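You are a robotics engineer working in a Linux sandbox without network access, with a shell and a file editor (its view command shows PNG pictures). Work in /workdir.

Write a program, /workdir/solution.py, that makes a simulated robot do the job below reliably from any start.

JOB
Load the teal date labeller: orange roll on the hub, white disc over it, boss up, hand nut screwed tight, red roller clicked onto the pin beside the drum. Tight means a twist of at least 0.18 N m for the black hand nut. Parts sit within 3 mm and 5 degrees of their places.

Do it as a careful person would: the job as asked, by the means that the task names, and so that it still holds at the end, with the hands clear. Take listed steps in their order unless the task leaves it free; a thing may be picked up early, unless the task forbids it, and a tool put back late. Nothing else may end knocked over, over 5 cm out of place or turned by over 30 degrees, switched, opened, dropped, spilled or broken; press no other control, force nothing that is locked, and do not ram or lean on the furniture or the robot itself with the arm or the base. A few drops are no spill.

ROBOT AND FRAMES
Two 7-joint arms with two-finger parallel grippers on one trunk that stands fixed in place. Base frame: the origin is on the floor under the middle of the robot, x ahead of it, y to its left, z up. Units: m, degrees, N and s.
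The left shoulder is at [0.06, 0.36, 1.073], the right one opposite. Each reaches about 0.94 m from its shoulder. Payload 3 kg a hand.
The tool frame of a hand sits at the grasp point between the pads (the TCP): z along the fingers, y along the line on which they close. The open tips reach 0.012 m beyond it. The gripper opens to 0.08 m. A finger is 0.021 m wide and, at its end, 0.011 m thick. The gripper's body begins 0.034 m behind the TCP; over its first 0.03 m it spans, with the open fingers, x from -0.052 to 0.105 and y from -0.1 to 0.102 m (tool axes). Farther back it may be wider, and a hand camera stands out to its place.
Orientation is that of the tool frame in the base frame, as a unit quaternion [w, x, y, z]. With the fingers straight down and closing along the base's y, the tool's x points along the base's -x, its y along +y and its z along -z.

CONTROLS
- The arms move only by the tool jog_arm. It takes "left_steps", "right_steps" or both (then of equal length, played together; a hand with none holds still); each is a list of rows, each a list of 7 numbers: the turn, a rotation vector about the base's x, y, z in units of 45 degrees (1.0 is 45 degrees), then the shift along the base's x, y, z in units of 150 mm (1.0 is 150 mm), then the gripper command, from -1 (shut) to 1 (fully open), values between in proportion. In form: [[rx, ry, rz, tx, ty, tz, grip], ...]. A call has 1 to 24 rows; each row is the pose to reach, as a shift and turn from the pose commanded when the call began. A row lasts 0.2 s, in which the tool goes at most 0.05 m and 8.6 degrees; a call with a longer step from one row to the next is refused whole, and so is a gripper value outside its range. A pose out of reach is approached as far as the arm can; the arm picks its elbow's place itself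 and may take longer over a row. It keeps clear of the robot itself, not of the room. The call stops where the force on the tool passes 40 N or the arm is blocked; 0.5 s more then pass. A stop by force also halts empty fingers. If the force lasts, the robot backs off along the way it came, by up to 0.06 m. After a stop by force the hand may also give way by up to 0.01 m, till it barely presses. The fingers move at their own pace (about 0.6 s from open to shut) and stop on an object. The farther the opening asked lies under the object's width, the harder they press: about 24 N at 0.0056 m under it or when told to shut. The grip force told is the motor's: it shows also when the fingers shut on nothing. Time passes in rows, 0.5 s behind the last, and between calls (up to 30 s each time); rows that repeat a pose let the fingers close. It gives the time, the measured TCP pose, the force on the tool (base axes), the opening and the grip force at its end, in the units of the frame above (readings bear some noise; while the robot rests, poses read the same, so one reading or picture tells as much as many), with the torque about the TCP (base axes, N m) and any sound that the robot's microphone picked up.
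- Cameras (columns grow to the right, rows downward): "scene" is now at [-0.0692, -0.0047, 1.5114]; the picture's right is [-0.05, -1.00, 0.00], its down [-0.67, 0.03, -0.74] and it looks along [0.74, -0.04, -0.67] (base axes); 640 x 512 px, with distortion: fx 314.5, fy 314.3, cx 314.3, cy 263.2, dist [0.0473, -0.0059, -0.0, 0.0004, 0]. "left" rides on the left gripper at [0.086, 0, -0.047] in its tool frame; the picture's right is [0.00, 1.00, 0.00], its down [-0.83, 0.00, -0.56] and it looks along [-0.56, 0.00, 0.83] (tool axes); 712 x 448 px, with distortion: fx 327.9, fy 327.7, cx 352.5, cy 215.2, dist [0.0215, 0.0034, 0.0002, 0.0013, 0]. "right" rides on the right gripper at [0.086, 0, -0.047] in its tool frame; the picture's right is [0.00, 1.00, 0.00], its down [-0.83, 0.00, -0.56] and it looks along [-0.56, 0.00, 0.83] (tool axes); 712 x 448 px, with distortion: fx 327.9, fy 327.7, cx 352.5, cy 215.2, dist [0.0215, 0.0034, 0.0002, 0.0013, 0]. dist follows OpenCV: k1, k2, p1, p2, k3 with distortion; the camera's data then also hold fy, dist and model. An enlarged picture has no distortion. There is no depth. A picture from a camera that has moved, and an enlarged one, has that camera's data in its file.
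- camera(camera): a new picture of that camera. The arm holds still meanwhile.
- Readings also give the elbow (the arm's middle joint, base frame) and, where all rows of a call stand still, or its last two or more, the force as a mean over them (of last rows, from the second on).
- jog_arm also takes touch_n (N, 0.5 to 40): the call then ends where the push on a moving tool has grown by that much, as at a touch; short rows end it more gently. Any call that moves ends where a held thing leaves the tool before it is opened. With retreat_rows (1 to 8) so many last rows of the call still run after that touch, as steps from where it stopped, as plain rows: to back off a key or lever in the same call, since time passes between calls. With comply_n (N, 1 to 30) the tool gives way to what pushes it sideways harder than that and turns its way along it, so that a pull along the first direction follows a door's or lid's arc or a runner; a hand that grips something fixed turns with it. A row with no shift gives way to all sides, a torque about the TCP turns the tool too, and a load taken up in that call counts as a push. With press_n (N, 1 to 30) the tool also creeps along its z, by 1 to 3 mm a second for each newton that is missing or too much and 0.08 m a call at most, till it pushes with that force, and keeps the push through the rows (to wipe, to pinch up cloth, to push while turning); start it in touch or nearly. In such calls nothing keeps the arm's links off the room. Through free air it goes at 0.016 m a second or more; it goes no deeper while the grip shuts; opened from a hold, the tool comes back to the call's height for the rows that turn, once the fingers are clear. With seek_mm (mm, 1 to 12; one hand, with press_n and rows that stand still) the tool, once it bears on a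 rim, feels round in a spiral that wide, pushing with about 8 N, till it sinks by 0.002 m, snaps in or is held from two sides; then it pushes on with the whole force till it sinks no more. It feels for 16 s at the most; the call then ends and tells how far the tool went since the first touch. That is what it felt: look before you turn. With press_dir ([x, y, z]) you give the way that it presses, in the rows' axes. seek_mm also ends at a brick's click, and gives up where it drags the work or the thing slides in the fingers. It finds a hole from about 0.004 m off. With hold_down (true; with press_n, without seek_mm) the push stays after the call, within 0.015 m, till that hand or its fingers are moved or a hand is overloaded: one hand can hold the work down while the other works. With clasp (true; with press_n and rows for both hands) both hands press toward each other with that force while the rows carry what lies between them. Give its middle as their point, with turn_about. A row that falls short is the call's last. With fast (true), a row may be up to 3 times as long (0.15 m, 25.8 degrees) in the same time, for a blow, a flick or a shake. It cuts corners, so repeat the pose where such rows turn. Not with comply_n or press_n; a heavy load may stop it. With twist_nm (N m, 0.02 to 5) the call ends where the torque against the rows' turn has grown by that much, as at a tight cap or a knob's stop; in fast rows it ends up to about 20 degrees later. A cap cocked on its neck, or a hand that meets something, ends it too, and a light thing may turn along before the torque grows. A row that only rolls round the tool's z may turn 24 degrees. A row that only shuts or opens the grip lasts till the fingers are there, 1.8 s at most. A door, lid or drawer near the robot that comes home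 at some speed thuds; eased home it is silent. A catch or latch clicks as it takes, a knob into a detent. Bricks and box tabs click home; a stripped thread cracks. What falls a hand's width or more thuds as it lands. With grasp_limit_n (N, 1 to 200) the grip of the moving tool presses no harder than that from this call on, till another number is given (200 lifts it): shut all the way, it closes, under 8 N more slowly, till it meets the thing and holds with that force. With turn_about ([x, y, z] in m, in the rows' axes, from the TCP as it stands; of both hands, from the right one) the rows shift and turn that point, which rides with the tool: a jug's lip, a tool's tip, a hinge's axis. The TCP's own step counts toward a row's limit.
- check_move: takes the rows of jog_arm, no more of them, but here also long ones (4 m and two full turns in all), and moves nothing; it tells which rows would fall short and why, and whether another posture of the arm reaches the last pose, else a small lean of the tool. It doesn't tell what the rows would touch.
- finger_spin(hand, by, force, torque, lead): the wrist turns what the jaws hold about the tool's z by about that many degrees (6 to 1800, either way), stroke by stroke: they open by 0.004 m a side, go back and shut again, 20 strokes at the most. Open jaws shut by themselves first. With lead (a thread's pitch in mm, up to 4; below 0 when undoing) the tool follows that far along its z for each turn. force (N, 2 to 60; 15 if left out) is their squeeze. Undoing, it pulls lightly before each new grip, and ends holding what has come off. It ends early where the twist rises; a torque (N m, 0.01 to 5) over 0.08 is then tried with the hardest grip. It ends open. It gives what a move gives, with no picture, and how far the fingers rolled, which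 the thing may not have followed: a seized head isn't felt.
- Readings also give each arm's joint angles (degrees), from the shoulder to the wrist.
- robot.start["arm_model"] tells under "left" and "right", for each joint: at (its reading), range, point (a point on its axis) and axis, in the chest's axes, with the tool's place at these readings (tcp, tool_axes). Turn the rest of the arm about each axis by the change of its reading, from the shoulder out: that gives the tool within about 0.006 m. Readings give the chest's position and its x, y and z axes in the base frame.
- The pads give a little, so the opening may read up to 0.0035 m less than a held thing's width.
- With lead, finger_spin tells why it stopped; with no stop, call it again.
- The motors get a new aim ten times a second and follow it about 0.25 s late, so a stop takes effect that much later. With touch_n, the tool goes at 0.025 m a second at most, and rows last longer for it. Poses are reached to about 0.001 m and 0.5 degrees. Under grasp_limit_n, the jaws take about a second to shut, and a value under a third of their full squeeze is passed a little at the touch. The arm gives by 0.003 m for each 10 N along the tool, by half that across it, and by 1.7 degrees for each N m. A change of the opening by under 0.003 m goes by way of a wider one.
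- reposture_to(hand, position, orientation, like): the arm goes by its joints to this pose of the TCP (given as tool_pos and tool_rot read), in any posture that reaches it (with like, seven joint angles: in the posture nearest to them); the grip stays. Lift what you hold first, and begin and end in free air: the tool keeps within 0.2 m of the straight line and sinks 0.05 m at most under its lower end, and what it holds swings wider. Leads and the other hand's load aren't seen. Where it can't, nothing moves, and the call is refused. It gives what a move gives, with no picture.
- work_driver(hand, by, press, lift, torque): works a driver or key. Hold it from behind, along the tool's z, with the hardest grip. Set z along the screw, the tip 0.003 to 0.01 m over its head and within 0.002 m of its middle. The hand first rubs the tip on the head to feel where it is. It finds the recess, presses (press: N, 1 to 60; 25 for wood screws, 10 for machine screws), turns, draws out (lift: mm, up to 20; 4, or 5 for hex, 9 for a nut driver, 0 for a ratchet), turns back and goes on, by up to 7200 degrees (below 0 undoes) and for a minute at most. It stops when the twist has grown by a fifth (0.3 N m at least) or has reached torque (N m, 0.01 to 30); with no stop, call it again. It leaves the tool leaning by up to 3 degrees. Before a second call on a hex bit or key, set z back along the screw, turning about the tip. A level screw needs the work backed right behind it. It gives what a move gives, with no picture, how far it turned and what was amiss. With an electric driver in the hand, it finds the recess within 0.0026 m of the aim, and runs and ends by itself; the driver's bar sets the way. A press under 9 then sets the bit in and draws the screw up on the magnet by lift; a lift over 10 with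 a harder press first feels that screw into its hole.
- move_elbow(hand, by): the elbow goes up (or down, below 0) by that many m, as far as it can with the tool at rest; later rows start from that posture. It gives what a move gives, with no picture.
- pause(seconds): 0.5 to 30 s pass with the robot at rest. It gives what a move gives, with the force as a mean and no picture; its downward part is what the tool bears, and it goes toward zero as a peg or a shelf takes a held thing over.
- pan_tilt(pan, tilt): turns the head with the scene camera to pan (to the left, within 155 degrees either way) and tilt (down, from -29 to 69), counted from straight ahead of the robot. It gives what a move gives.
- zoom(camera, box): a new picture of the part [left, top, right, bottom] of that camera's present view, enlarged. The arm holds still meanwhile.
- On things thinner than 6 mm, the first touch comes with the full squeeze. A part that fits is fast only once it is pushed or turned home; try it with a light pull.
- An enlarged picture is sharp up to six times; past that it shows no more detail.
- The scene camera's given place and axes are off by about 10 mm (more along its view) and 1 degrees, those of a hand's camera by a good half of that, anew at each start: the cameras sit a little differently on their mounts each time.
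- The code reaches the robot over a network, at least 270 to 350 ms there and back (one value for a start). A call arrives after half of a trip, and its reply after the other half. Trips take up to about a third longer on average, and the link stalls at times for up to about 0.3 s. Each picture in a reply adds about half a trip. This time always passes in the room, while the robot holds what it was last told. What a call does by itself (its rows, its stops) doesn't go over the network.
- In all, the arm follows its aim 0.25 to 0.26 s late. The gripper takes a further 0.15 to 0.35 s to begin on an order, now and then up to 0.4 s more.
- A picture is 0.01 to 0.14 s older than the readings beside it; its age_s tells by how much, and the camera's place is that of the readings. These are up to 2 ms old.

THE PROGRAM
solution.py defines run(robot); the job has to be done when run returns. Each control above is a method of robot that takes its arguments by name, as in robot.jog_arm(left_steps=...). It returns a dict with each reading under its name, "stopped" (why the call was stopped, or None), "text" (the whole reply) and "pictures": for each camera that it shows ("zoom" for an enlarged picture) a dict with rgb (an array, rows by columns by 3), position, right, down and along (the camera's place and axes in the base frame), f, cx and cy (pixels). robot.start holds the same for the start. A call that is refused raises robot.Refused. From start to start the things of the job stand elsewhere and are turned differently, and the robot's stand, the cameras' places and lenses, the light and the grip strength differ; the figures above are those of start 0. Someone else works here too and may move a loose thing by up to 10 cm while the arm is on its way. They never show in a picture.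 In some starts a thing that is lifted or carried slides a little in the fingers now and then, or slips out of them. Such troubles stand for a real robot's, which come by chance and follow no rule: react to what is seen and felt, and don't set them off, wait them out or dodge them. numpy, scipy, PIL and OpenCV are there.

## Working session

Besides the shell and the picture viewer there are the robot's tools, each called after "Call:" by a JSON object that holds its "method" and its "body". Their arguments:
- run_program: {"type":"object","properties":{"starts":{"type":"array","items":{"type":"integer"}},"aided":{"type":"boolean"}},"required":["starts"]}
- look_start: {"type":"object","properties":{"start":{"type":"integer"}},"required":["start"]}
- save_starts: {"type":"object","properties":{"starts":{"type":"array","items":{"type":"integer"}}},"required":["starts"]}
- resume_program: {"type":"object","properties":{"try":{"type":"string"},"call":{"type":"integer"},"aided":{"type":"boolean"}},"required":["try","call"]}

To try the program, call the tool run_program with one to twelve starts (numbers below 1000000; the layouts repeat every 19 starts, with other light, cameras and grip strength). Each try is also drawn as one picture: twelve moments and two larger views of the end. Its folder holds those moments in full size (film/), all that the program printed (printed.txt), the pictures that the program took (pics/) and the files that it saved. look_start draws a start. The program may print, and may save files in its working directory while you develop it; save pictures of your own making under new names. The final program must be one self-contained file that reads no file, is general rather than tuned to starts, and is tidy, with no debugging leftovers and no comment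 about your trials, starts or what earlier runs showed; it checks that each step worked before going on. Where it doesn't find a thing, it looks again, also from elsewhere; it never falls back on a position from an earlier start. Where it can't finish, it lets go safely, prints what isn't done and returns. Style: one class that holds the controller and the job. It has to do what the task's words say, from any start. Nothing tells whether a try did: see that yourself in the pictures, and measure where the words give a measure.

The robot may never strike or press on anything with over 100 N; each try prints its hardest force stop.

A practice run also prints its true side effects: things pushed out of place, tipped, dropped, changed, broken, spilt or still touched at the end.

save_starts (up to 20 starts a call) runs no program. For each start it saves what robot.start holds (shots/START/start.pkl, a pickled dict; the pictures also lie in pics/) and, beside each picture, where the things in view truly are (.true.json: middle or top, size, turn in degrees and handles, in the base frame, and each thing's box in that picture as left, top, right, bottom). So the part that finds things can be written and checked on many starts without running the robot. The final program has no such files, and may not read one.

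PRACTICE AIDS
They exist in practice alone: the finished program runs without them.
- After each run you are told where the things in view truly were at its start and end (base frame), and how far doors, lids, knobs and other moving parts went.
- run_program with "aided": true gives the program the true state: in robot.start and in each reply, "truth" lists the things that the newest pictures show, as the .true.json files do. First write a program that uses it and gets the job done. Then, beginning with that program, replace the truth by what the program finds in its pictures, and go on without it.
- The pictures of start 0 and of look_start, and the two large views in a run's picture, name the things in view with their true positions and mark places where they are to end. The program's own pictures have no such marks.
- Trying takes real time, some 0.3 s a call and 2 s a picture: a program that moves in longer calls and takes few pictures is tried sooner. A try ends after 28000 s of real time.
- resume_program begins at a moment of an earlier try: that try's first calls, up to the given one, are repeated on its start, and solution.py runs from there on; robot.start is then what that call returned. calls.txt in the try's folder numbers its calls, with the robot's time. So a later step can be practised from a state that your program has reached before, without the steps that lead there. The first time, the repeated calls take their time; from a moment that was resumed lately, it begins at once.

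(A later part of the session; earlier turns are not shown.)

View /workdir/tmp/m.png

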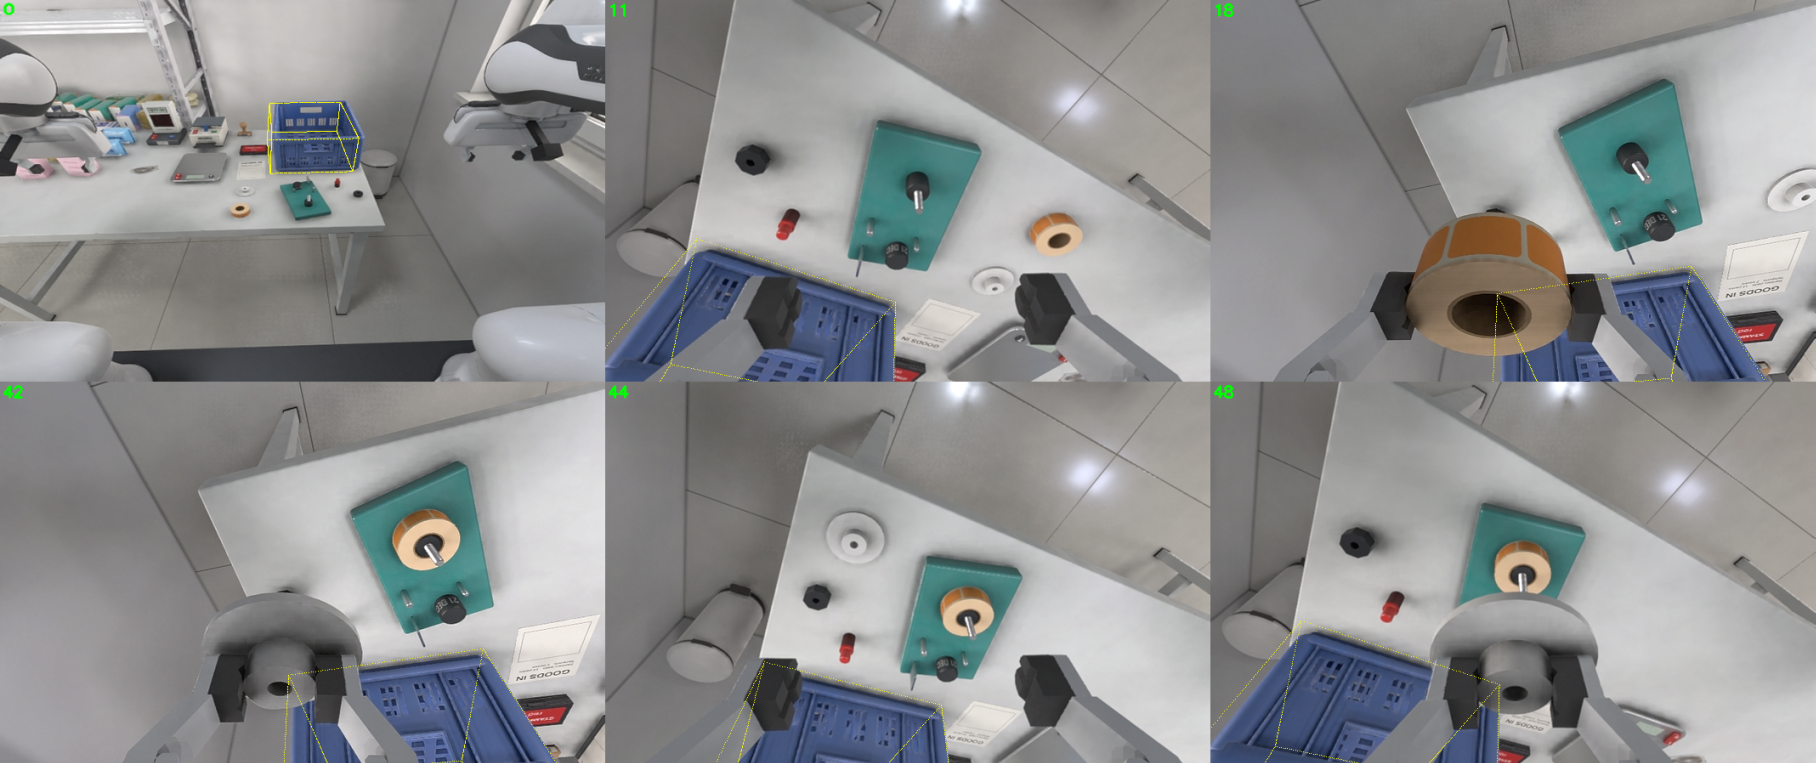

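```bash
cd /workdir && ls && wc -l src/main.py src/debug.py && cat dev.sh && sed -n 1,420p src/main.py
```

```text
__pycache__
dev.sh
pics
runs
shots
solution.py
src
start0
tmp
  960 src/main.py
   60 src/debug.py
 1020 total
#!/bin/sh
cat /workdir/src/main.py /workdir/src/debug.py > /workdir/solution.py; python3 -m py_compile /workdir/solution.py
"""Load the date labeller: label roll, guide disc, hand nut, ink roller.

Things are measured by fitting their outlines to the hand cameras' pictures.
Poses are 4 x 4 matrices in the base frame; lengths are in m, angles in degrees.
"""
import itertools
from types import SimpleNamespace as Record

import cv2
import numpy as np
from numpy.linalg import inv, norm
from scipy.spatial import ConvexHull
from scipy.spatial.transform import Rotation


def frame(x=0.0, y=0.0, z=0.0, rx=0.0, ry=0.0, rz=0.0):
    """The pose with that origin and that rotation vector."""
    pose = np.eye(4)
    pose[:3, :3] = Rotation.from_rotvec([rx, ry, rz], degrees=True).as_matrix()
    pose[:3, 3] = x, y, z
    return pose


def apply(pose, points):
    return np.asarray(points) @ pose[:3, :3].T + pose[:3, 3]


def turn(start, end):
    """The rotation vector that takes one pose's axes to the other's."""
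    return Rotation.from_matrix(end[:3, :3] @ start[:3, :3].T).as_rotvec(degrees=True)


def slant(pose, upright=np.eye(4)):
    """The angle between the z axes of two poses."""
    return np.degrees(np.arccos(np.clip(pose[:3, 2] @ upright[:3, 2], -1, 1)))


def heading(tool):
    """The turn of a hand about the vertical; 0 where its fingers close along the base's y."""
    return np.degrees(np.arctan2(-tool[0, 1], tool[1, 1]))


def raised(pose, lift):
    return frame(z=lift) @ pose


def grid(*axes):
    return np.stack(np.meshgrid(*axes), -1).reshape(-1, len(axes)).astype(float)


def skin(low, high, step=0.006):
    """Points all over the faces of a box."""
    points = grid(*(np.linspace(a, b, int(np.ceil((b - a) / step)) + 1) for a, b in zip(low, high)))
    return points[(np.isclose(points, low) | np.isclose(points, high)).any(1)]


def lathe(profile, x=0.0, y=0.0, sides=48):
    """Points on a turned body, from its (radius, height) pairs in mm."""
    angle = np.arange(sides) * 2 * np.pi / sides
    return np.vstack([np.c_[x + r * np.cos(angle), y + r * np.sin(angle), np.full(sides, z)]
                      for r, z in profile]) / 1000


def peg(radius, foot, top, edge):
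    """The profile of a cylinder whose top edge is rounded."""
    return [(radius, foot)] + [(radius - edge + edge * np.cos(a), top - edge + edge * np.sin(a))
                               for a in np.linspace(0, np.pi / 2, 4)]


def solid(points, contrast=None):
    """A convex piece. Its outline is measured where it has a colour contrast."""
    planes = np.unique(ConvexHull(points).equations.round(6), axis=0)
    return Record(points=points, contrast=contrast, planes=planes, facing=0)


def ring(radius, height, facing, contrast):
    """A circular edge on a face that looks up (1) or down (-1)."""
    return Record(points=lathe([(radius, height)]), contrast=contrast, planes=None, facing=facing)


# Weights on red, green and blue that rise from a thing's surroundings to the thing.
TEAL = np.array([-1.0, 0.7, 0.3])
ORANGE = np.array([1.0, 0.0, -1.0])
RED = np.array([1.0, -0.5, -0.5])
BLUE = np.array([-0.5, -0.5, 1.0])
DARK = np.full(3, -1 / 3)
POST = 0.2 * DARK - TEAL
ANY = np.zeros(3)  # white on white: any change of colour counts

PLATE_PROFILE = [(0, 2.05), (3, 3.3)] + peg(4.2, 6.25, 23.85, 4.2)
MODELS = {
    'labeller': [
        solid(np.vstack([lathe(PLATE_PROFILE, x, y, 16) for x, y in grid([-90.5, 90.5], [-50.55, 50.55])]), TEAL),
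        solid(lathe(peg(12.4, 24, 46, 2.8), -45, 0), POST),
        solid(lathe([(4.03, 46), (4.03, 71.5), (3.08, 74)], -45, 0, 24), POST),
        solid(lathe(peg(14.15, 24, 45.2, 2), 60, 4), POST),
        solid(lathe(peg(4, 24, 48.4, 3.1), 20, -36, 24), POST),
        solid(lathe(peg(3, 24, 44.4, 3), 36, 22, 24), POST),
        solid(grid([63, 93], [-39.5, -36.5], [24, 49]) / 1000)],
    'crate': [solid(grid([-200, 200], [-150, 150], [0, 170]) / 1000, BLUE)],
    'roll': [solid(lathe([(28, 0), (28, 22)]), ORANGE), ring(14.2, 22, 1, DARK), ring(14.2, 0, -1, DARK)],
    'disc': [solid(lathe([(31, 0), (31, 3.1)]), ANY), solid(lathe([(13, 3.1), (13, 15.5)])),
             ring(31, 3.1, 1, ANY), ring(13, 15.5, 1, ANY), ring(4.4, 15.5, 1, DARK),
             ring(31, 0, -1, ANY), ring(4.4, 0, -1, DARK)],
    'nut': [solid(lathe([(15.85, 5.2), (15.85, 17)], sides=8), DARK), solid(lathe([(8, 0), (8, 5.2)])),
            ring(4.25, 17, 1, DARK)],
    'roller': [solid(lathe([(9, 0), (9, 22)]), RED + 0.15 * DARK), solid(lathe([(9.4, 22), (9.4, 25.6)]), RED),
               solid(lathe(peg(6.9, 25.6, 40, 2)), RED)],
}
# width: where the fingers hold it; grasp: height of the grasp point over its foot; gap: opening to come in with;
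# seat: where its foot ends in the labeller's frame; tip: height of the post it goes over;
# spot: colour, radius and height of the patch by which it stands out.
PARTS = {
    'roll': Record(width=0.056, height=0.022, grasp=0.020, gap=0.078, seat=(-0.045, 0, 0.024), tip=0.074,
                   spot=(ORANGE, 0.025, 0.015)),
    'disc': Record(width=0.026, height=0.016, grasp=0.017, gap=0.046, seat=(-0.045, 0, 0.046), tip=0.074,
                   spot=(DARK, 0.004, 0.0155)),
    'nut': Record(width=0.032, height=0.017, grasp=0.015, gap=0.052, seat=(-0.045, 0, 0.062), tip=0.074,
                  spot=(DARK, 0.016, 0.010)),
    'roller': Record(width=0.014, height=0.040, grasp=0.039, gap=0.036, seat=(0.036, 0.022, 0.024), tip=0.0444,
                     spot=(RED, 0.010, 0.025)),
}
THREAD_RUN = 0.008  # how far the nut is screwed down from where it first rests on the stud
THREAD_PITCH = 0.00125

SHOULDERS = {'left': np.array([0.06, 0.36, 1.073]), 'right': np.array([0.06, -0.36, 1.073])}
DOWN = frame(ry=180)
PARKED = {'left': frame(0.40, 0.40, 1.2) @ DOWN, 'right': frame(0.40, -0.37, 1.2) @ DOWN}
HAND_BODY = np.vstack([
    skin((-0.022, -0.102, -0.05), (0.022, 0.102, -0.034)),
    skin((-0.032, -0.102, -0.10), (0.032, 0.102, -0.05), 0.008),
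    skin((-0.052, -0.022, -0.10), (-0.02, 0.022, -0.04), 0.008),
    skin((0.02, -0.02, -0.09), (0.105, 0.02, -0.036), 0.008),
    lathe([(50, z) for z in range(-220, -99, 15)], sides=24)])
TIPS = 0.012  # how far the fingers reach beyond the grasp point
BENCH = 0.85  # the usual height of a work bench: a first guess, measured in the survey
OVERVIEW = 0.22  # height over the table at which a hand clears everything
LOOK = 0.05  # how far over its goal a hand stops to look
SURE = 0.6  # share of an outline that must lie on edges for the thing to count as seen
TRIES = 6


class LabellerJob:
    """Controls the robot and does the job."""

    def __init__(self, robot):
        self.robot = robot
        self.readings = dict(robot.start)
        self.opening = {hand: 0.08 for hand in SHOULDERS}
        self.mounts = {hand: inv(self.tool(hand)) @ self.camera_pose(robot.start['pictures'][hand])
                       for hand in SHOULDERS}
        self.table = BENCH
        self.poses = {}  # the things whose places are known, but for the one that is held
        self.fitted = []  # the parts that are on the labeller
        self.load = None  # the held part: its name, the hand, and its pose in the tool's frame
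        self.overview = None  # the latest view from high over the table

    # ------------------------------------------------------------------ the job

    def run(self):
        steps = [('survey the table', self.survey),
                 ('put the roll on the hub', lambda: self.mount('roll')),
                 ('put the disc over the roll', lambda: self.mount('disc')),
                 ('put the nut on the stud', lambda: self.mount('nut')),
                 ('screw the nut tight', self.tighten),
                 ('click the roller onto its pin', lambda: self.mount('roller'))]
        while steps and self.attempt(*steps[0]):
            steps.pop(0)
        self.attempt('clear the hands', self.withdraw)
        print('Not done: ' + '; '.join(title for title, _ in steps) if steps else 'The labeller is loaded.')

    def attempt(self, title, step):
        """Try a step until it has worked; tell whether it has."""
        for _ in range(TRIES):
            try:
                step()
                print(f'Done: {title}.')
                return True
            except (RuntimeError, self.robot.Refused) as trouble:
                print(f'Trying to {title}: {trouble}.')
        return False

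    def survey(self):
        """Measure the labeller, the table's height, both hand cameras' mounts and the crate."""
        self.poses.clear()
        self.withdraw()
        scene = self.find_from_head()
        guess = self.footprint(scene, TEAL, 0.024)
        hands = sorted(SHOULDERS, key=lambda hand: norm(guess[:3, 3] - SHOULDERS[hand]))
        views = self.view_labeller(hands[0], guess)
        self.calibrate(views, table_play=0.02)
        self.map_crate(scene, guess, views)
        self.feel_table_height(hands[0])
        self.calibrate(views, table_play=0)
        self.calibrate(self.view_labeller(hands[1], self.poses['labeller']), table_play=0)

    def mount(self, name):
        """Bring a part to its post, push it home and see that it sits there."""
        while name not in self.fitted:
            if self.load:
                self.set_down(self.load.hand)
            self.search(name)
            if name in self.fitted:
                break
            hand, grip, onward = self.plan(name)
            self.pick(name, hand, grip)
            if onward == hand:
                self.insert()
            else:
                self.set_down(onward)

    def withdraw(self):
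        """Put down what is held and take both hands away."""
        if self.load:
            self.set_down(self.load.hand)
        for hand in SHOULDERS:
            self.park(hand)

    # ------------------------------------------------------------------ handling parts

    def seat(self, name, loose=False):
        """Where a part belongs; loose: where it first comes to rest, which for the nut is on top of the thread."""
        return self.poses['labeller'] @ frame(*PARTS[name].seat) @ frame(z=THREAD_RUN * (loose and name == 'nut'))

    def entry(self, name):
        """How far over its resting place a part's foot is level with the tip of its post."""
        return self.table + PARTS[name].tip - self.seat(name, loose=True)[2, 3]

    def seated(self, name, pose):
        """Whether a part at this pose is down on its post."""
        offset = pose[:3, 3] - self.seat(name, loose=True)[:3, 3]
        return norm(offset[:2]) < 0.003 and offset[2] < 0.0022 and slant(pose) < 6

    def pick(self, name, hand, grip):
        """Take a part so that it lies in the hand as grip says."""
        part = PARTS[name]
        goal = self.stance(hand, self.poses[name], grip, part.gap, LOOK, name).tool
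        self.travel(hand, raised(goal, LOOK), gap=part.gap)
        yaw = heading(goal)
        for arrived in (False, True):
            pose = self.track(self.look(hand), name, self.poses[name], 0.012 - 0.006 * arrived)
            if pose is None:
                self.rise(hand)
                raise RuntimeError(f'the {name} is no longer where it was')
            self.poses[name] = pose
            goal = self.aim(pose, grip, yaw)
            if not arrived:
                self.settle(hand, raised(goal, part.height + TIPS + 0.004 - part.grasp))
                self.move(hand, goal, touch_n=4)
        if self.tool(hand)[2, 3] > goal[2, 3] + 0.003:
            self.rise(hand)
            raise RuntimeError(f'the fingers met something beside the {name}')
        self.settle(hand, goal)
        gap = self.set_gap(hand, 0)
        if abs(gap - part.width) > 0.004:
            self.release(hand, part.gap)
            raise RuntimeError(f'the fingers missed the {name}')
        grip = inv(self.tool(hand)) @ self.poses.pop(name)
        grip[1, 3] = 0
        self.load = Record(name=name, hand=hand, grip=grip)
        self.move(hand, raised(goal, LOOK), step=0.012)

    def insert(self):
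        """Carry the held part over its post, feel it on, and let go once it is down."""
        name, hand = self.load.name, self.load.hand
        part, entry = PARTS[name], self.entry(name)
        for _ in range(4):
            goal = self.hover(name, hand)
            self.settle(hand, raised(goal, entry + 0.003))
            if name == 'roll':
                self.move(hand, raised(goal, part.height + 0.003), touch_n=4)
            reply = self.jog(hand, [self.tool(hand)] * 2, press_n=10, seek_mm=3, press_dir=[0, 0, -1])
            self.measure_load(self.look(hand))
            pose = self.tool(hand) @ self.load.grip
            if self.seated(name, pose) and (name != 'roller' or 'snap' in reply['text'] or self.holds_fast(hand)):
                break
            print(f'The {name} has not gone home; lifting it again.')
            self.move(hand, raised(self.tool(hand), self.table + part.tip + 0.012 - pose[2, 3]), step=0.01)
        else:
            raise RuntimeError(f'the {name} does not go onto its post')
        self.poses[name], self.load = pose, None
        self.release(hand, part.gap)
        pose = self.track(self.look(hand), name, pose, 0.003)
        if pose is None or not self.seated(name, pose):
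            raise RuntimeError(f'the {name} has not stayed in its place')
        self.poses[name] = pose
        self.fitted.append(name)

    def hover(self, name, hand):
        """Stop just over the post and measure both it and the held part; gives the hand's pose at the seat."""
        lift = self.entry(name) + 0.014
        for _ in range(4):
            stance = self.stance(hand, self.seat(name, loose=True), self.load.grip, PARTS[name].width + 0.012, lift)
            if stance is None:
                break
            self.travel(hand, raised(stance.tool, lift))
            view = self.look(hand)
            self.measure_load(view)
            if not self.follow_labeller(view):
                self.search('labeller', hand)
                continue
            goal = self.aim(self.seat(name, loose=True), self.load.grip, heading(stance.tool))
            if norm(goal[:3, 3] - stance.tool[:3, 3]) < 0.004 and slant(goal, stance.tool) < 4:
                return goal
        raise RuntimeError(f'the {name} cannot be lined up with its post')

    def holds_fast(self, hand):
        """Whether the held part resists a light pull."""
        home = self.tool(hand)
        held = not self.move(hand, raised(home, 0.004), step=0.0005, touch_n=1.5)
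        self.move(hand, home, touch_n=6)
        return held

    def set_down(self, onward):
        """Stand the held part on a bare piece of the table where the onward hand can take it."""
        name, hand = self.load.name, self.load.hand
        goal = self.bare_spot(onward)
        self.travel(hand, raised(goal, LOOK))
        self.move(hand, raised(goal, 0.015), step=0.015)
        self.move(hand, raised(goal, -0.005), step=0.003, touch_n=3)
        self.poses[name], self.load = self.tool(hand) @ self.load.grip, None
        self.release(hand, PARTS[name].gap)

    def release(self, hand, gap):
        self.set_gap(hand, min(gap, self.readings[hand + '_finger_gap'] + 0.012))
        self.rise(hand)

    def tighten(self):
        """Run the nut down stroke by stroke, then turn it slowly until the twist is there."""
        part = PARTS['nut']
        gap = part.width + 0.012
        grip = self.grip('nut', 0)
        hand, first, last = self.sweep(grip, gap)
        self.travel(hand, raised(self.aim(self.seat('nut'), grip, first), LOOK), gap=gap)
        if not self.follow_labeller(self.look(hand)):
            self.search('labeller')
            raise RuntimeError('the labeller is no longer where it was')
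        start = raised(self.aim(self.seat('nut'), grip, first), 0.001)
        self.settle(hand, raised(start, 0.026))
        if not self.move(hand, start, touch_n=5):
            self.rise(hand)
            raise RuntimeError('the fingers met something beside the nut')
        stroke = first - last
        for _ in range(int((THREAD_RUN / THREAD_PITCH + 2) * 360 / stroke)):
            if self.stroke(hand, start, stroke, gap, pace=12, twist=0.1):
                break
        tight = any(self.stroke(hand, start, min(stroke, 45), gap, pace=2.5, twist=twist) for twist in (0.22, 0.19))
        self.rise(hand)
        view = self.look(hand)
        self.follow_labeller(view)
        pose = self.track(view, 'nut', self.seat('nut'), 0.003, height_play=0.004)
        if pose is None or pose[2, 3] > self.seat('nut')[2, 3] + 0.002:
            raise RuntimeError('the nut is not down on the disc')
        self.poses['nut'] = pose
        if not tight:
            raise RuntimeError('the fingers slip before the twist is reached')

    def stroke(self, hand, start, angle, gap, pace, twist):
        """Grip the nut, turn it clockwise at pace degrees a row and open; tell whether the twist was met."""
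        self.move(hand, start, spin=22)
        self.settle(hand, start)
        if abs(self.set_gap(hand, 0) - PARTS['nut'].width) > 0.004:
            self.release(hand, gap)
            raise RuntimeError('the nut is not between the fingers')
        here = self.tool(hand)
        reply = self.jog(hand, [raised(here, -THREAD_PITCH * a / 360) @ frame(rz=a)
                                for a in np.linspace(0, angle, int(np.ceil(angle / pace)) + 1)[1:]], twist_nm=twist)
        self.set_gap(hand, gap)
        return 'twist' in (reply['stopped'] or '')

    def feel_table_height(self, hand):
        """Touch the tip of the stud with a fingertip: the pictures leave the height a little open."""
        tip = PARTS['nut'].tip
        stance = self.stance(hand, self.poses['labeller'] @ frame(*PARTS['nut'].seat[:2], tip),
                             frame(y=0.0055, z=TIPS) @ DOWN, 0, 0.02, margin=-0.002)
        if stance is None:
            return
        self.travel(hand, raised(stance.tool, 0.02), gap=0)
        self.settle(hand, raised(stance.tool, 0.008))
        if not self.move(hand, raised(stance.tool, -0.006), step=0.001, touch_n=2):
            self.table = self.tool(hand)[2, 3] - TIPS - tip
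        self.rise(hand)
        self.set_gap(hand, 0.08)

    # ------------------------------------------------------------------ planning

    @staticmethod
    def grip(name, lean):
        """An upright part's pose in the frame of a hand whose fingers lean outward by that angle."""
        dip = TIPS * (np.cos(np.radians(lean)) - 1) + 0.0105 * abs(np.sin(np.radians(lean)))
        return inv(frame(z=PARTS[name].grasp + dip) @ DOWN @ frame(ry=-lean))

    @staticmethod
    def aim(place, grip, yaw):
        """The pose of a hand with that heading that has its part upright at the place."""
        return frame(*place[:3, 3], rz=yaw - heading(inv(grip))) @ inv(grip)

    @staticmethod
    def bearing(hand, point):
        """The direction from the hand's shoulder to a point."""
        x, y = (point - SHOULDERS[hand])[:2]
        return np.degrees(np.arctan2(y, x))

    @staticmethod
    def spare_reach(hand, tool):
        """By how much the arm could still stretch at this pose."""
        wrist = apply(tool, [0, 0, -0.207]) - SHOULDERS[hand]
        along = wrist @ tool[:3, 2]
        return 0.719 - np.hypot(along, norm(wrist - along * tool[:3, 2]) - 0.088)

    def drawn_in(self, hand, tool, extra=0.0):
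        """The pose moved toward the shoulder until it is in easy reach, and by extra more."""
        outward = frame(rz=self.bearing(hand, tool[:3, 3]))[:3, 0]
        for back in np.arange(0, 0.5, 0.005):
            if self.spare_reach(hand, frame(*-back * outward) @ tool) > 0.008:
                break
        return frame(*-(back + extra) * outward) @ tool

    def distance(self, points, ignore=None):
        """How near these points come to any known thing, up to 0.05 m."""
```

```bash
cd /workdir && sed -n 420,700p src/main.py
```

```text
        """How near these points come to any known thing, up to 0.05 m."""
        least = 0.05
        for name, pose in self.poses.items():
            local = apply(inv(pose), points)
            for piece in MODELS[name]:
                if name != ignore and piece.planes is not None:
                    near = local[((local > piece.points.min(0) - least) & (local < piece.points.max(0) + least)).all(1)]
                    least = (near @ piece.planes[:, :3].T + piece.planes[:, 3]).max(1).min(initial=least)
        return least

    def clearance(self, tool, gap, ignore=None, load=None):
        """How near a hand at this pose comes to things and, with its body, to the table."""
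        finger = skin((-0.0105, 0, -0.034), (0.0105, 0.011, TIPS), 0.005)
        finger[:, 1] = gap / 2 + finger[:, 1] * np.interp(finger[:, 2], (-0.034, TIPS), (2.5, 1))
        carried = [apply(load.grip, piece.points) for piece in MODELS[load.name]] if load else []
        points = apply(tool, np.vstack([HAND_BODY, finger, finger * [1, -1, 1], *carried]))
        return min(self.distance(points, ignore), points[:len(HAND_BODY), 2].min() - self.table)

    def stance(self, hand, place, grip, gap, lift, ignore=None, margin=0.003):
        """The best heading for a hand that comes down to have its part at the place: its pose and cost, or None."""
        options = []
        for twist in range(-100, 101, 10):
            tool = self.aim(place, grip, self.bearing(hand, place[:3, 3]) + twist)
            spare = min(self.spare_reach(hand, raised(tool, z)) for z in (0, lift))
            if spare > 0.002:
                room = min(self.clearance(raised(tool, z), gap, ignore) for z in (0, lift / 2, lift))
                if room > margin:
                    cost = abs(twist) / 150 + (max(0.02 - room, 0) / 0.01) ** 2 + max(0.03 - spare, 0) / 0.03
                    options.append(Record(tool=tool, cost=cost))
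        return min(options, key=lambda option: option.cost, default=None)

    def plan(self, name):
        """The hand and grip with which to take a part, and the hand that will put it on."""
        part, options = PARTS[name], []
        for lean in (0, 7, 14, 21, 28):
            grip = self.grip(name, lean)
            for hand in SHOULDERS:
                take = self.stance(hand, self.poses[name], grip, part.gap, LOOK, name)
                if take:
                    put = self.stance(hand, self.seat(name, loose=True), grip, part.width + 0.012,
                                      self.entry(name) + 0.014, name)
                    other = next(other for other in SHOULDERS if other != hand)
                    options.append((take.cost + lean / 10 + (put.cost if put else 10), hand, grip,
                                    hand if put else other))
        if not options:
            raise RuntimeError(f'no hand can get at the {name}')
        return min(options, key=lambda option: option[0])[1:]

    def sweep(self, grip, gap):
        """The hand for the nut, and the headings between which it can turn there freely."""
        seat, options = self.seat('nut'), []
        for hand in SHOULDERS:
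            spare = self.spare_reach(hand, raised(self.aim(seat, grip, 0), 0.03))
            yaws = self.bearing(hand, seat[:3, 3]) + np.arange(-100, 101, 10)
            room = [min(self.clearance(raised(self.aim(seat, grip, yaw), z), gap, 'nut') for z in (0, LOOK))
                    for yaw in yaws]
            for last, first in itertools.combinations(range(len(yaws)), 2):
                if spare > 0.002 and 2 <= first - last <= 15 and min(room[last:first + 1]) > 0.01:
                    merit = first - last + min(spare, 0.06) / 0.01 - abs(first + last - 20) / 10
                    options.append((merit, hand, yaws[first], yaws[last]))
        if not options:
            raise RuntimeError('no hand has room to turn the nut')
        return max(options)[1:]

    def bare_spot(self, onward):
        """The pose in which the hand stands its part on the nearest clear and bare piece of the table."""
        name, hand = self.load.name, self.load.hand
        steps = np.arange(-0.3, 0.3, 0.02)
        places = self.poses['labeller'][:3, 3] + grid(steps, steps, [0])
        around = lathe([(r, 0) for r in range(5, 66, 6)])
        for place in places[np.argsort(norm(places - self.tool(hand)[:3, 3], axis=1))]:
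            seen = self.sample(self.overview.rgb, self.project(
                self.overview, apply(inv(self.overview.camera), place + around))[None])[0]
            if seen.min() < 0.5 or np.ptp(seen, axis=1).max() > 0.15 or self.distance(place + around) < 0.005:
                continue
            if self.spare_reach(onward, self.aim(frame(*place), self.grip(name, 0), 0)) > 0.03:
                stance = self.stance(hand, frame(*place), self.load.grip, PARTS[name].gap, LOOK, margin=0.008)
                if stance:
                    return stance.tool
        raise RuntimeError(f'there is no free place for the {name}')

    # ------------------------------------------------------------------ moving

    def tool(self, hand):
        pose = frame(*self.readings[hand + '_tool_pos'])
        pose[:3, :3] = Rotation.from_quat(np.roll(self.readings[hand + '_tool_rot'], -1)).as_matrix()
        return pose

    @staticmethod
    def between(start, end, step, spin=7.5):
        """Poses along the straight way, with the wrist turning through headings it can take."""
        swing = heading(end) - heading(start)
        tilt = turn(frame(rz=swing) @ start, end)
        spin = spin if norm(tilt) < 3 else 7.5
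        count = int(np.ceil(max(norm(end[:3, 3] - start[:3, 3]) / step, (abs(swing) + norm(tilt)) / spin, 1)))
        poses = []
        for share in np.arange(1, count + 1) / count:
            pose = frame(rz=swing * (share - 1)) @ frame(0, 0, 0, *tilt * share) @ frame(rz=swing) @ start
            pose[:3, 3] = start[:3, 3] + share * (end[:3, 3] - start[:3, 3])
            poses.append(pose)
        return poses

    def jog(self, hand, poses, **options):
        """One call of jog_arm through these poses. Raises if the held part is lost on the way."""
        here = self.tool(hand)
        rows = [[*turn(here, pose) / 45, *(pose[:3, 3] - here[:3, 3]) / 0.15, self.opening[hand] / 0.04 - 1]
                for pose in poses]
        reply = self.robot.jog_arm(**{hand + '_steps': np.array(rows).tolist()}, **options)
        self.readings.update(reply)
        if self.load and self.load.hand == hand and reply[hand + '_finger_gap'] < PARTS[self.load.name].width - 0.006:
            name, self.load = self.load.name, None
            raise RuntimeError(f'the {name} slipped out of the fingers')
        return reply

    def move(self, hand, goal, step=0.04, spin=7.5, **options):
        """Go straight to a pose; False if the hand was stopped on the way."""
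        for _ in range(8):
            poses = self.between(self.tool(hand), goal, step, spin)
            if self.jog(hand, poses[:22], **options)['stopped']:
                return False
            if len(poses) <= 22:
                break
        return True

    def settle(self, hand, goal):
        """Go to a pose nearby and work off the play of the joints."""
        for _ in range(5):
            here = self.tool(hand)
            if norm(here[:3, 3] - goal[:3, 3]) < 0.0005 and norm(turn(here, goal)) < 0.6:
                return
            if not self.move(hand, goal, step=0.012):
                raise RuntimeError('the hand was stopped')
        if norm(self.tool(hand)[:3, 3] - goal[:3, 3]) > 0.003:
            raise RuntimeError('the hand does not get to its place')

    def set_gap(self, hand, gap):
        """Open or shut the fingers; gives the opening that they reach."""
        self.opening[hand] = gap
        return self.jog(hand, [self.tool(hand)] * 2)[hand + '_finger_gap']

    def rise(self, hand):
        self.move(hand, raised(self.tool(hand), LOOK), step=0.015)

    def park(self, hand):
        if norm(self.tool(hand)[:3, 3] - PARKED[hand][:3, 3]) > 0.02:
            self.follow_route(hand, PARKED[hand])

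    def travel(self, hand, goal, gap=None):
        """Bring one hand to a pose in free air, the other one being out of the way."""
        for other in SHOULDERS:
            if other != hand:
                self.park(other)
        if gap is not None and gap != self.opening[hand]:
            self.set_gap(hand, gap)
        self.follow_route(hand, goal)

    def follow_route(self, hand, goal):
        """Take the lowest way to a pose on which the hand and its load keep clear of everything."""
        start, gap = self.tool(hand), self.readings[hand + '_finger_gap']
        load = self.load if self.load and self.load.hand == hand else None
        wanted = min(0.015 if load else 0.03, *(self.clearance(end, gap, load=load) - 0.001 for end in (start, goal)))
        routes = []
        for height, back in itertools.product((0.0, 0.125, 0.15, OVERVIEW), (0.0, 0.04, 0.08)):
            level = max(self.table + height, min(max(start[2, 3], goal[2, 3]), self.table + OVERVIEW))
            route = [self.drawn_in(hand, raised(end, max(level - end[2, 3], 0)), back) for end in (start, goal)] + [goal]
            room = min(self.clearance(pose, gap, load=load)
                       for a, b in zip([start] + route, route) for pose in self.between(a, b, 0.015))
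            routes.append((room, route))
            if room >= wanted:
                break
        room, route = max(routes, key=lambda option: option[0])
        if room < min(wanted, 0.003):
            raise RuntimeError('there is no clear way for the hand')
        for pose in route:
            if len(self.between(self.tool(hand), pose, 0.002, 1)) > 1:
                if not self.move(hand, pose, step=0.02 if load else 0.04):
                    raise RuntimeError('the hand was stopped on its way')

    # ------------------------------------------------------------------ looking

    @staticmethod
    def camera_pose(shot):
        pose = frame(*shot['position'])
        pose[:3, :3] = Rotation.from_matrix(np.c_[shot['right'], shot['down'], shot['along']]).as_matrix()
        return pose

    def look(self, camera):
        """A new picture of a camera's whole view, free of distortion."""
        rows, columns = self.robot.start['pictures'][camera]['rgb'].shape[:2]
        shot = self.robot.zoom(camera=camera, box=[0, 0, columns, rows])['pictures']['zoom']
        if camera == 'scene':
            return self.as_view(shot, self.camera_pose(shot))
        tool = self.tool(camera)
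        return self.as_view(shot, tool @ self.mounts[camera], camera, self.readings[camera + '_finger_gap'], tool)

    def look_from_above(self, hand, point, twist=0, lean=0, back=0.12, aside=0.0):
        """A view of a point on the table from a height at which the hand clears everything."""
        tool = (frame(*point[:2], self.table + OVERVIEW, rz=self.bearing(hand, point) + twist)
                @ frame(-back, -aside) @ DOWN @ frame(ry=-lean))
        self.travel(hand, self.drawn_in(hand, tool), gap=None if self.load else 0.08)
        return self.look(hand)

    def find_from_head(self):
        """A view of the head camera that shows the labeller."""
        pan, tilt = self.robot.start['head pan, tilt']
        for turn_by in (0, -25, 25, -50, 50):
            if turn_by:
                self.readings.update(self.robot.pan_tilt(pan=pan + turn_by, tilt=tilt))
            view = self.look('scene')
            if self.footprint(view, TEAL, 0.024) is not None:
                return view
        raise RuntimeError('the labeller is not to be seen')

    def view_labeller(self, hand, guess):
        """Views of the labeller from all sides, each with the pose that it suggests."""
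        views = []
        for twist, lean, back, aside in ((0, 0, 0.10, 0), (-70, 0, 0.02, 0.06), (0, 22, 0.19, 0.06),
                                         (70, 0, 0.02, -0.06), (0, -18, 0.03, -0.06)):
            view = self.look_from_above(hand, guess[:3, 3], twist, lean, back, aside)
            view.labeller = self.sight_labeller(view, (0.01, 0.01, 0.015, 1, 1, 5))
            if view.labeller is not None:
                guess = view.labeller
                views.append(view)
        if len(views) < 4:
            raise RuntimeError(f'the {hand} camera does not see the labeller well')
        return views

    def calibrate(self, views, table_play):
        """Find the labeller's pose and the camera's mount that explain all these views."""
        x, y = np.mean([view.labeller[:2, 3] for view in views], axis=0)
        pose, share = self.fit(views, 'labeller', frame(x, y, self.table, rz=heading(views[-1].labeller)),
                               (0.02, 0.02, table_play, 0, 0, 5, 0.01, 0.01, 0.015, 1.5, 1.5, 1.5),
                               (0.018, 0.012, 0.008, 0.004, 0.002, 0.0012))
        if share < 0.7:
            raise RuntimeError('the views of the labeller do not agree')
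        self.poses['labeller'], self.table = pose, pose[2, 3]
        self.mounts[views[0].hand] = inv(views[0].tool) @ views[0].camera

    def map_crate(self, scene, labeller_seen, views):
        """Place the crate, which the hands must keep clear of, from the head's view and then from a hand's."""
        pose = self.footprint(scene, BLUE, 0.17)
        if pose is not None:
            pose = frame(*self.poses['labeller'][:3, 3] - labeller_seen[:3, 3]) @ pose
            pose[2, 3] = self.table
            self.poses['crate'] = self.fit(views, 'crate', pose, (0.02, 0.02, 0, 0, 0, 4), (0.03, 0.015, 0.008))[0]

    def search(self, name, only_hand=None):
        """Look over the table, from one place after another, until that thing is found."""
        middle = self.poses['labeller'][:3, 3]
        last_seen = self.poses[name][:3, 3] if name in self.poses else middle
        places = [((last_seen + middle) / 2, 0), (last_seen, 40), (middle + [0, 0.18, 0], -30),
                  (middle + [0, -0.15, 0], 30), (middle + [-0.12, 0, 0], 0), (middle + [0.1, 0, 0], -60),
                  (middle + [0.1, 0, 0], 60)]
        for point, twist in places:
            hand = only_hand or min(SHOULDERS, key=lambda hand: norm(point - SHOULDERS[hand]))
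            self.overview = self.look_from_above(hand, point, twist)
            if name in self.take_stock(self.overview):
                return
        raise RuntimeError(f'the {name} is not to be seen')

    def take_stock(self, view):
        """Update the places of the labeller and of the loose parts; gives the names of those seen."""
        seen = []
        if self.follow_labeller(view) or self.follow_labeller(view, self.sight_labeller(view, (0.01, 0.01, 0, 0, 0, 5))):
            seen.append('labeller')
        for name in PARTS:
            if name not in self.fitted and not (self.load and self.load.name == name):
                pose = self.find_part(view, name)
                if pose is not None:
                    self.poses[name] = pose
                    seen.append(name)
        return seen

    def follow_labeller(self, view, guess=None):
        """Measure the labeller anew near its known pose, or near a guess; tell whether it is there."""
        known = self.poses['labeller']
        pose, share = self.fit([view], 'labeller', known if guess is None else guess,
                               (0.002, 0.002, 0, 0, 0, 1.5), (0.005, 0.0025, 0.0012))
        if share < SURE:
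            return False
        for name in self.fitted + ['labeller']:
```

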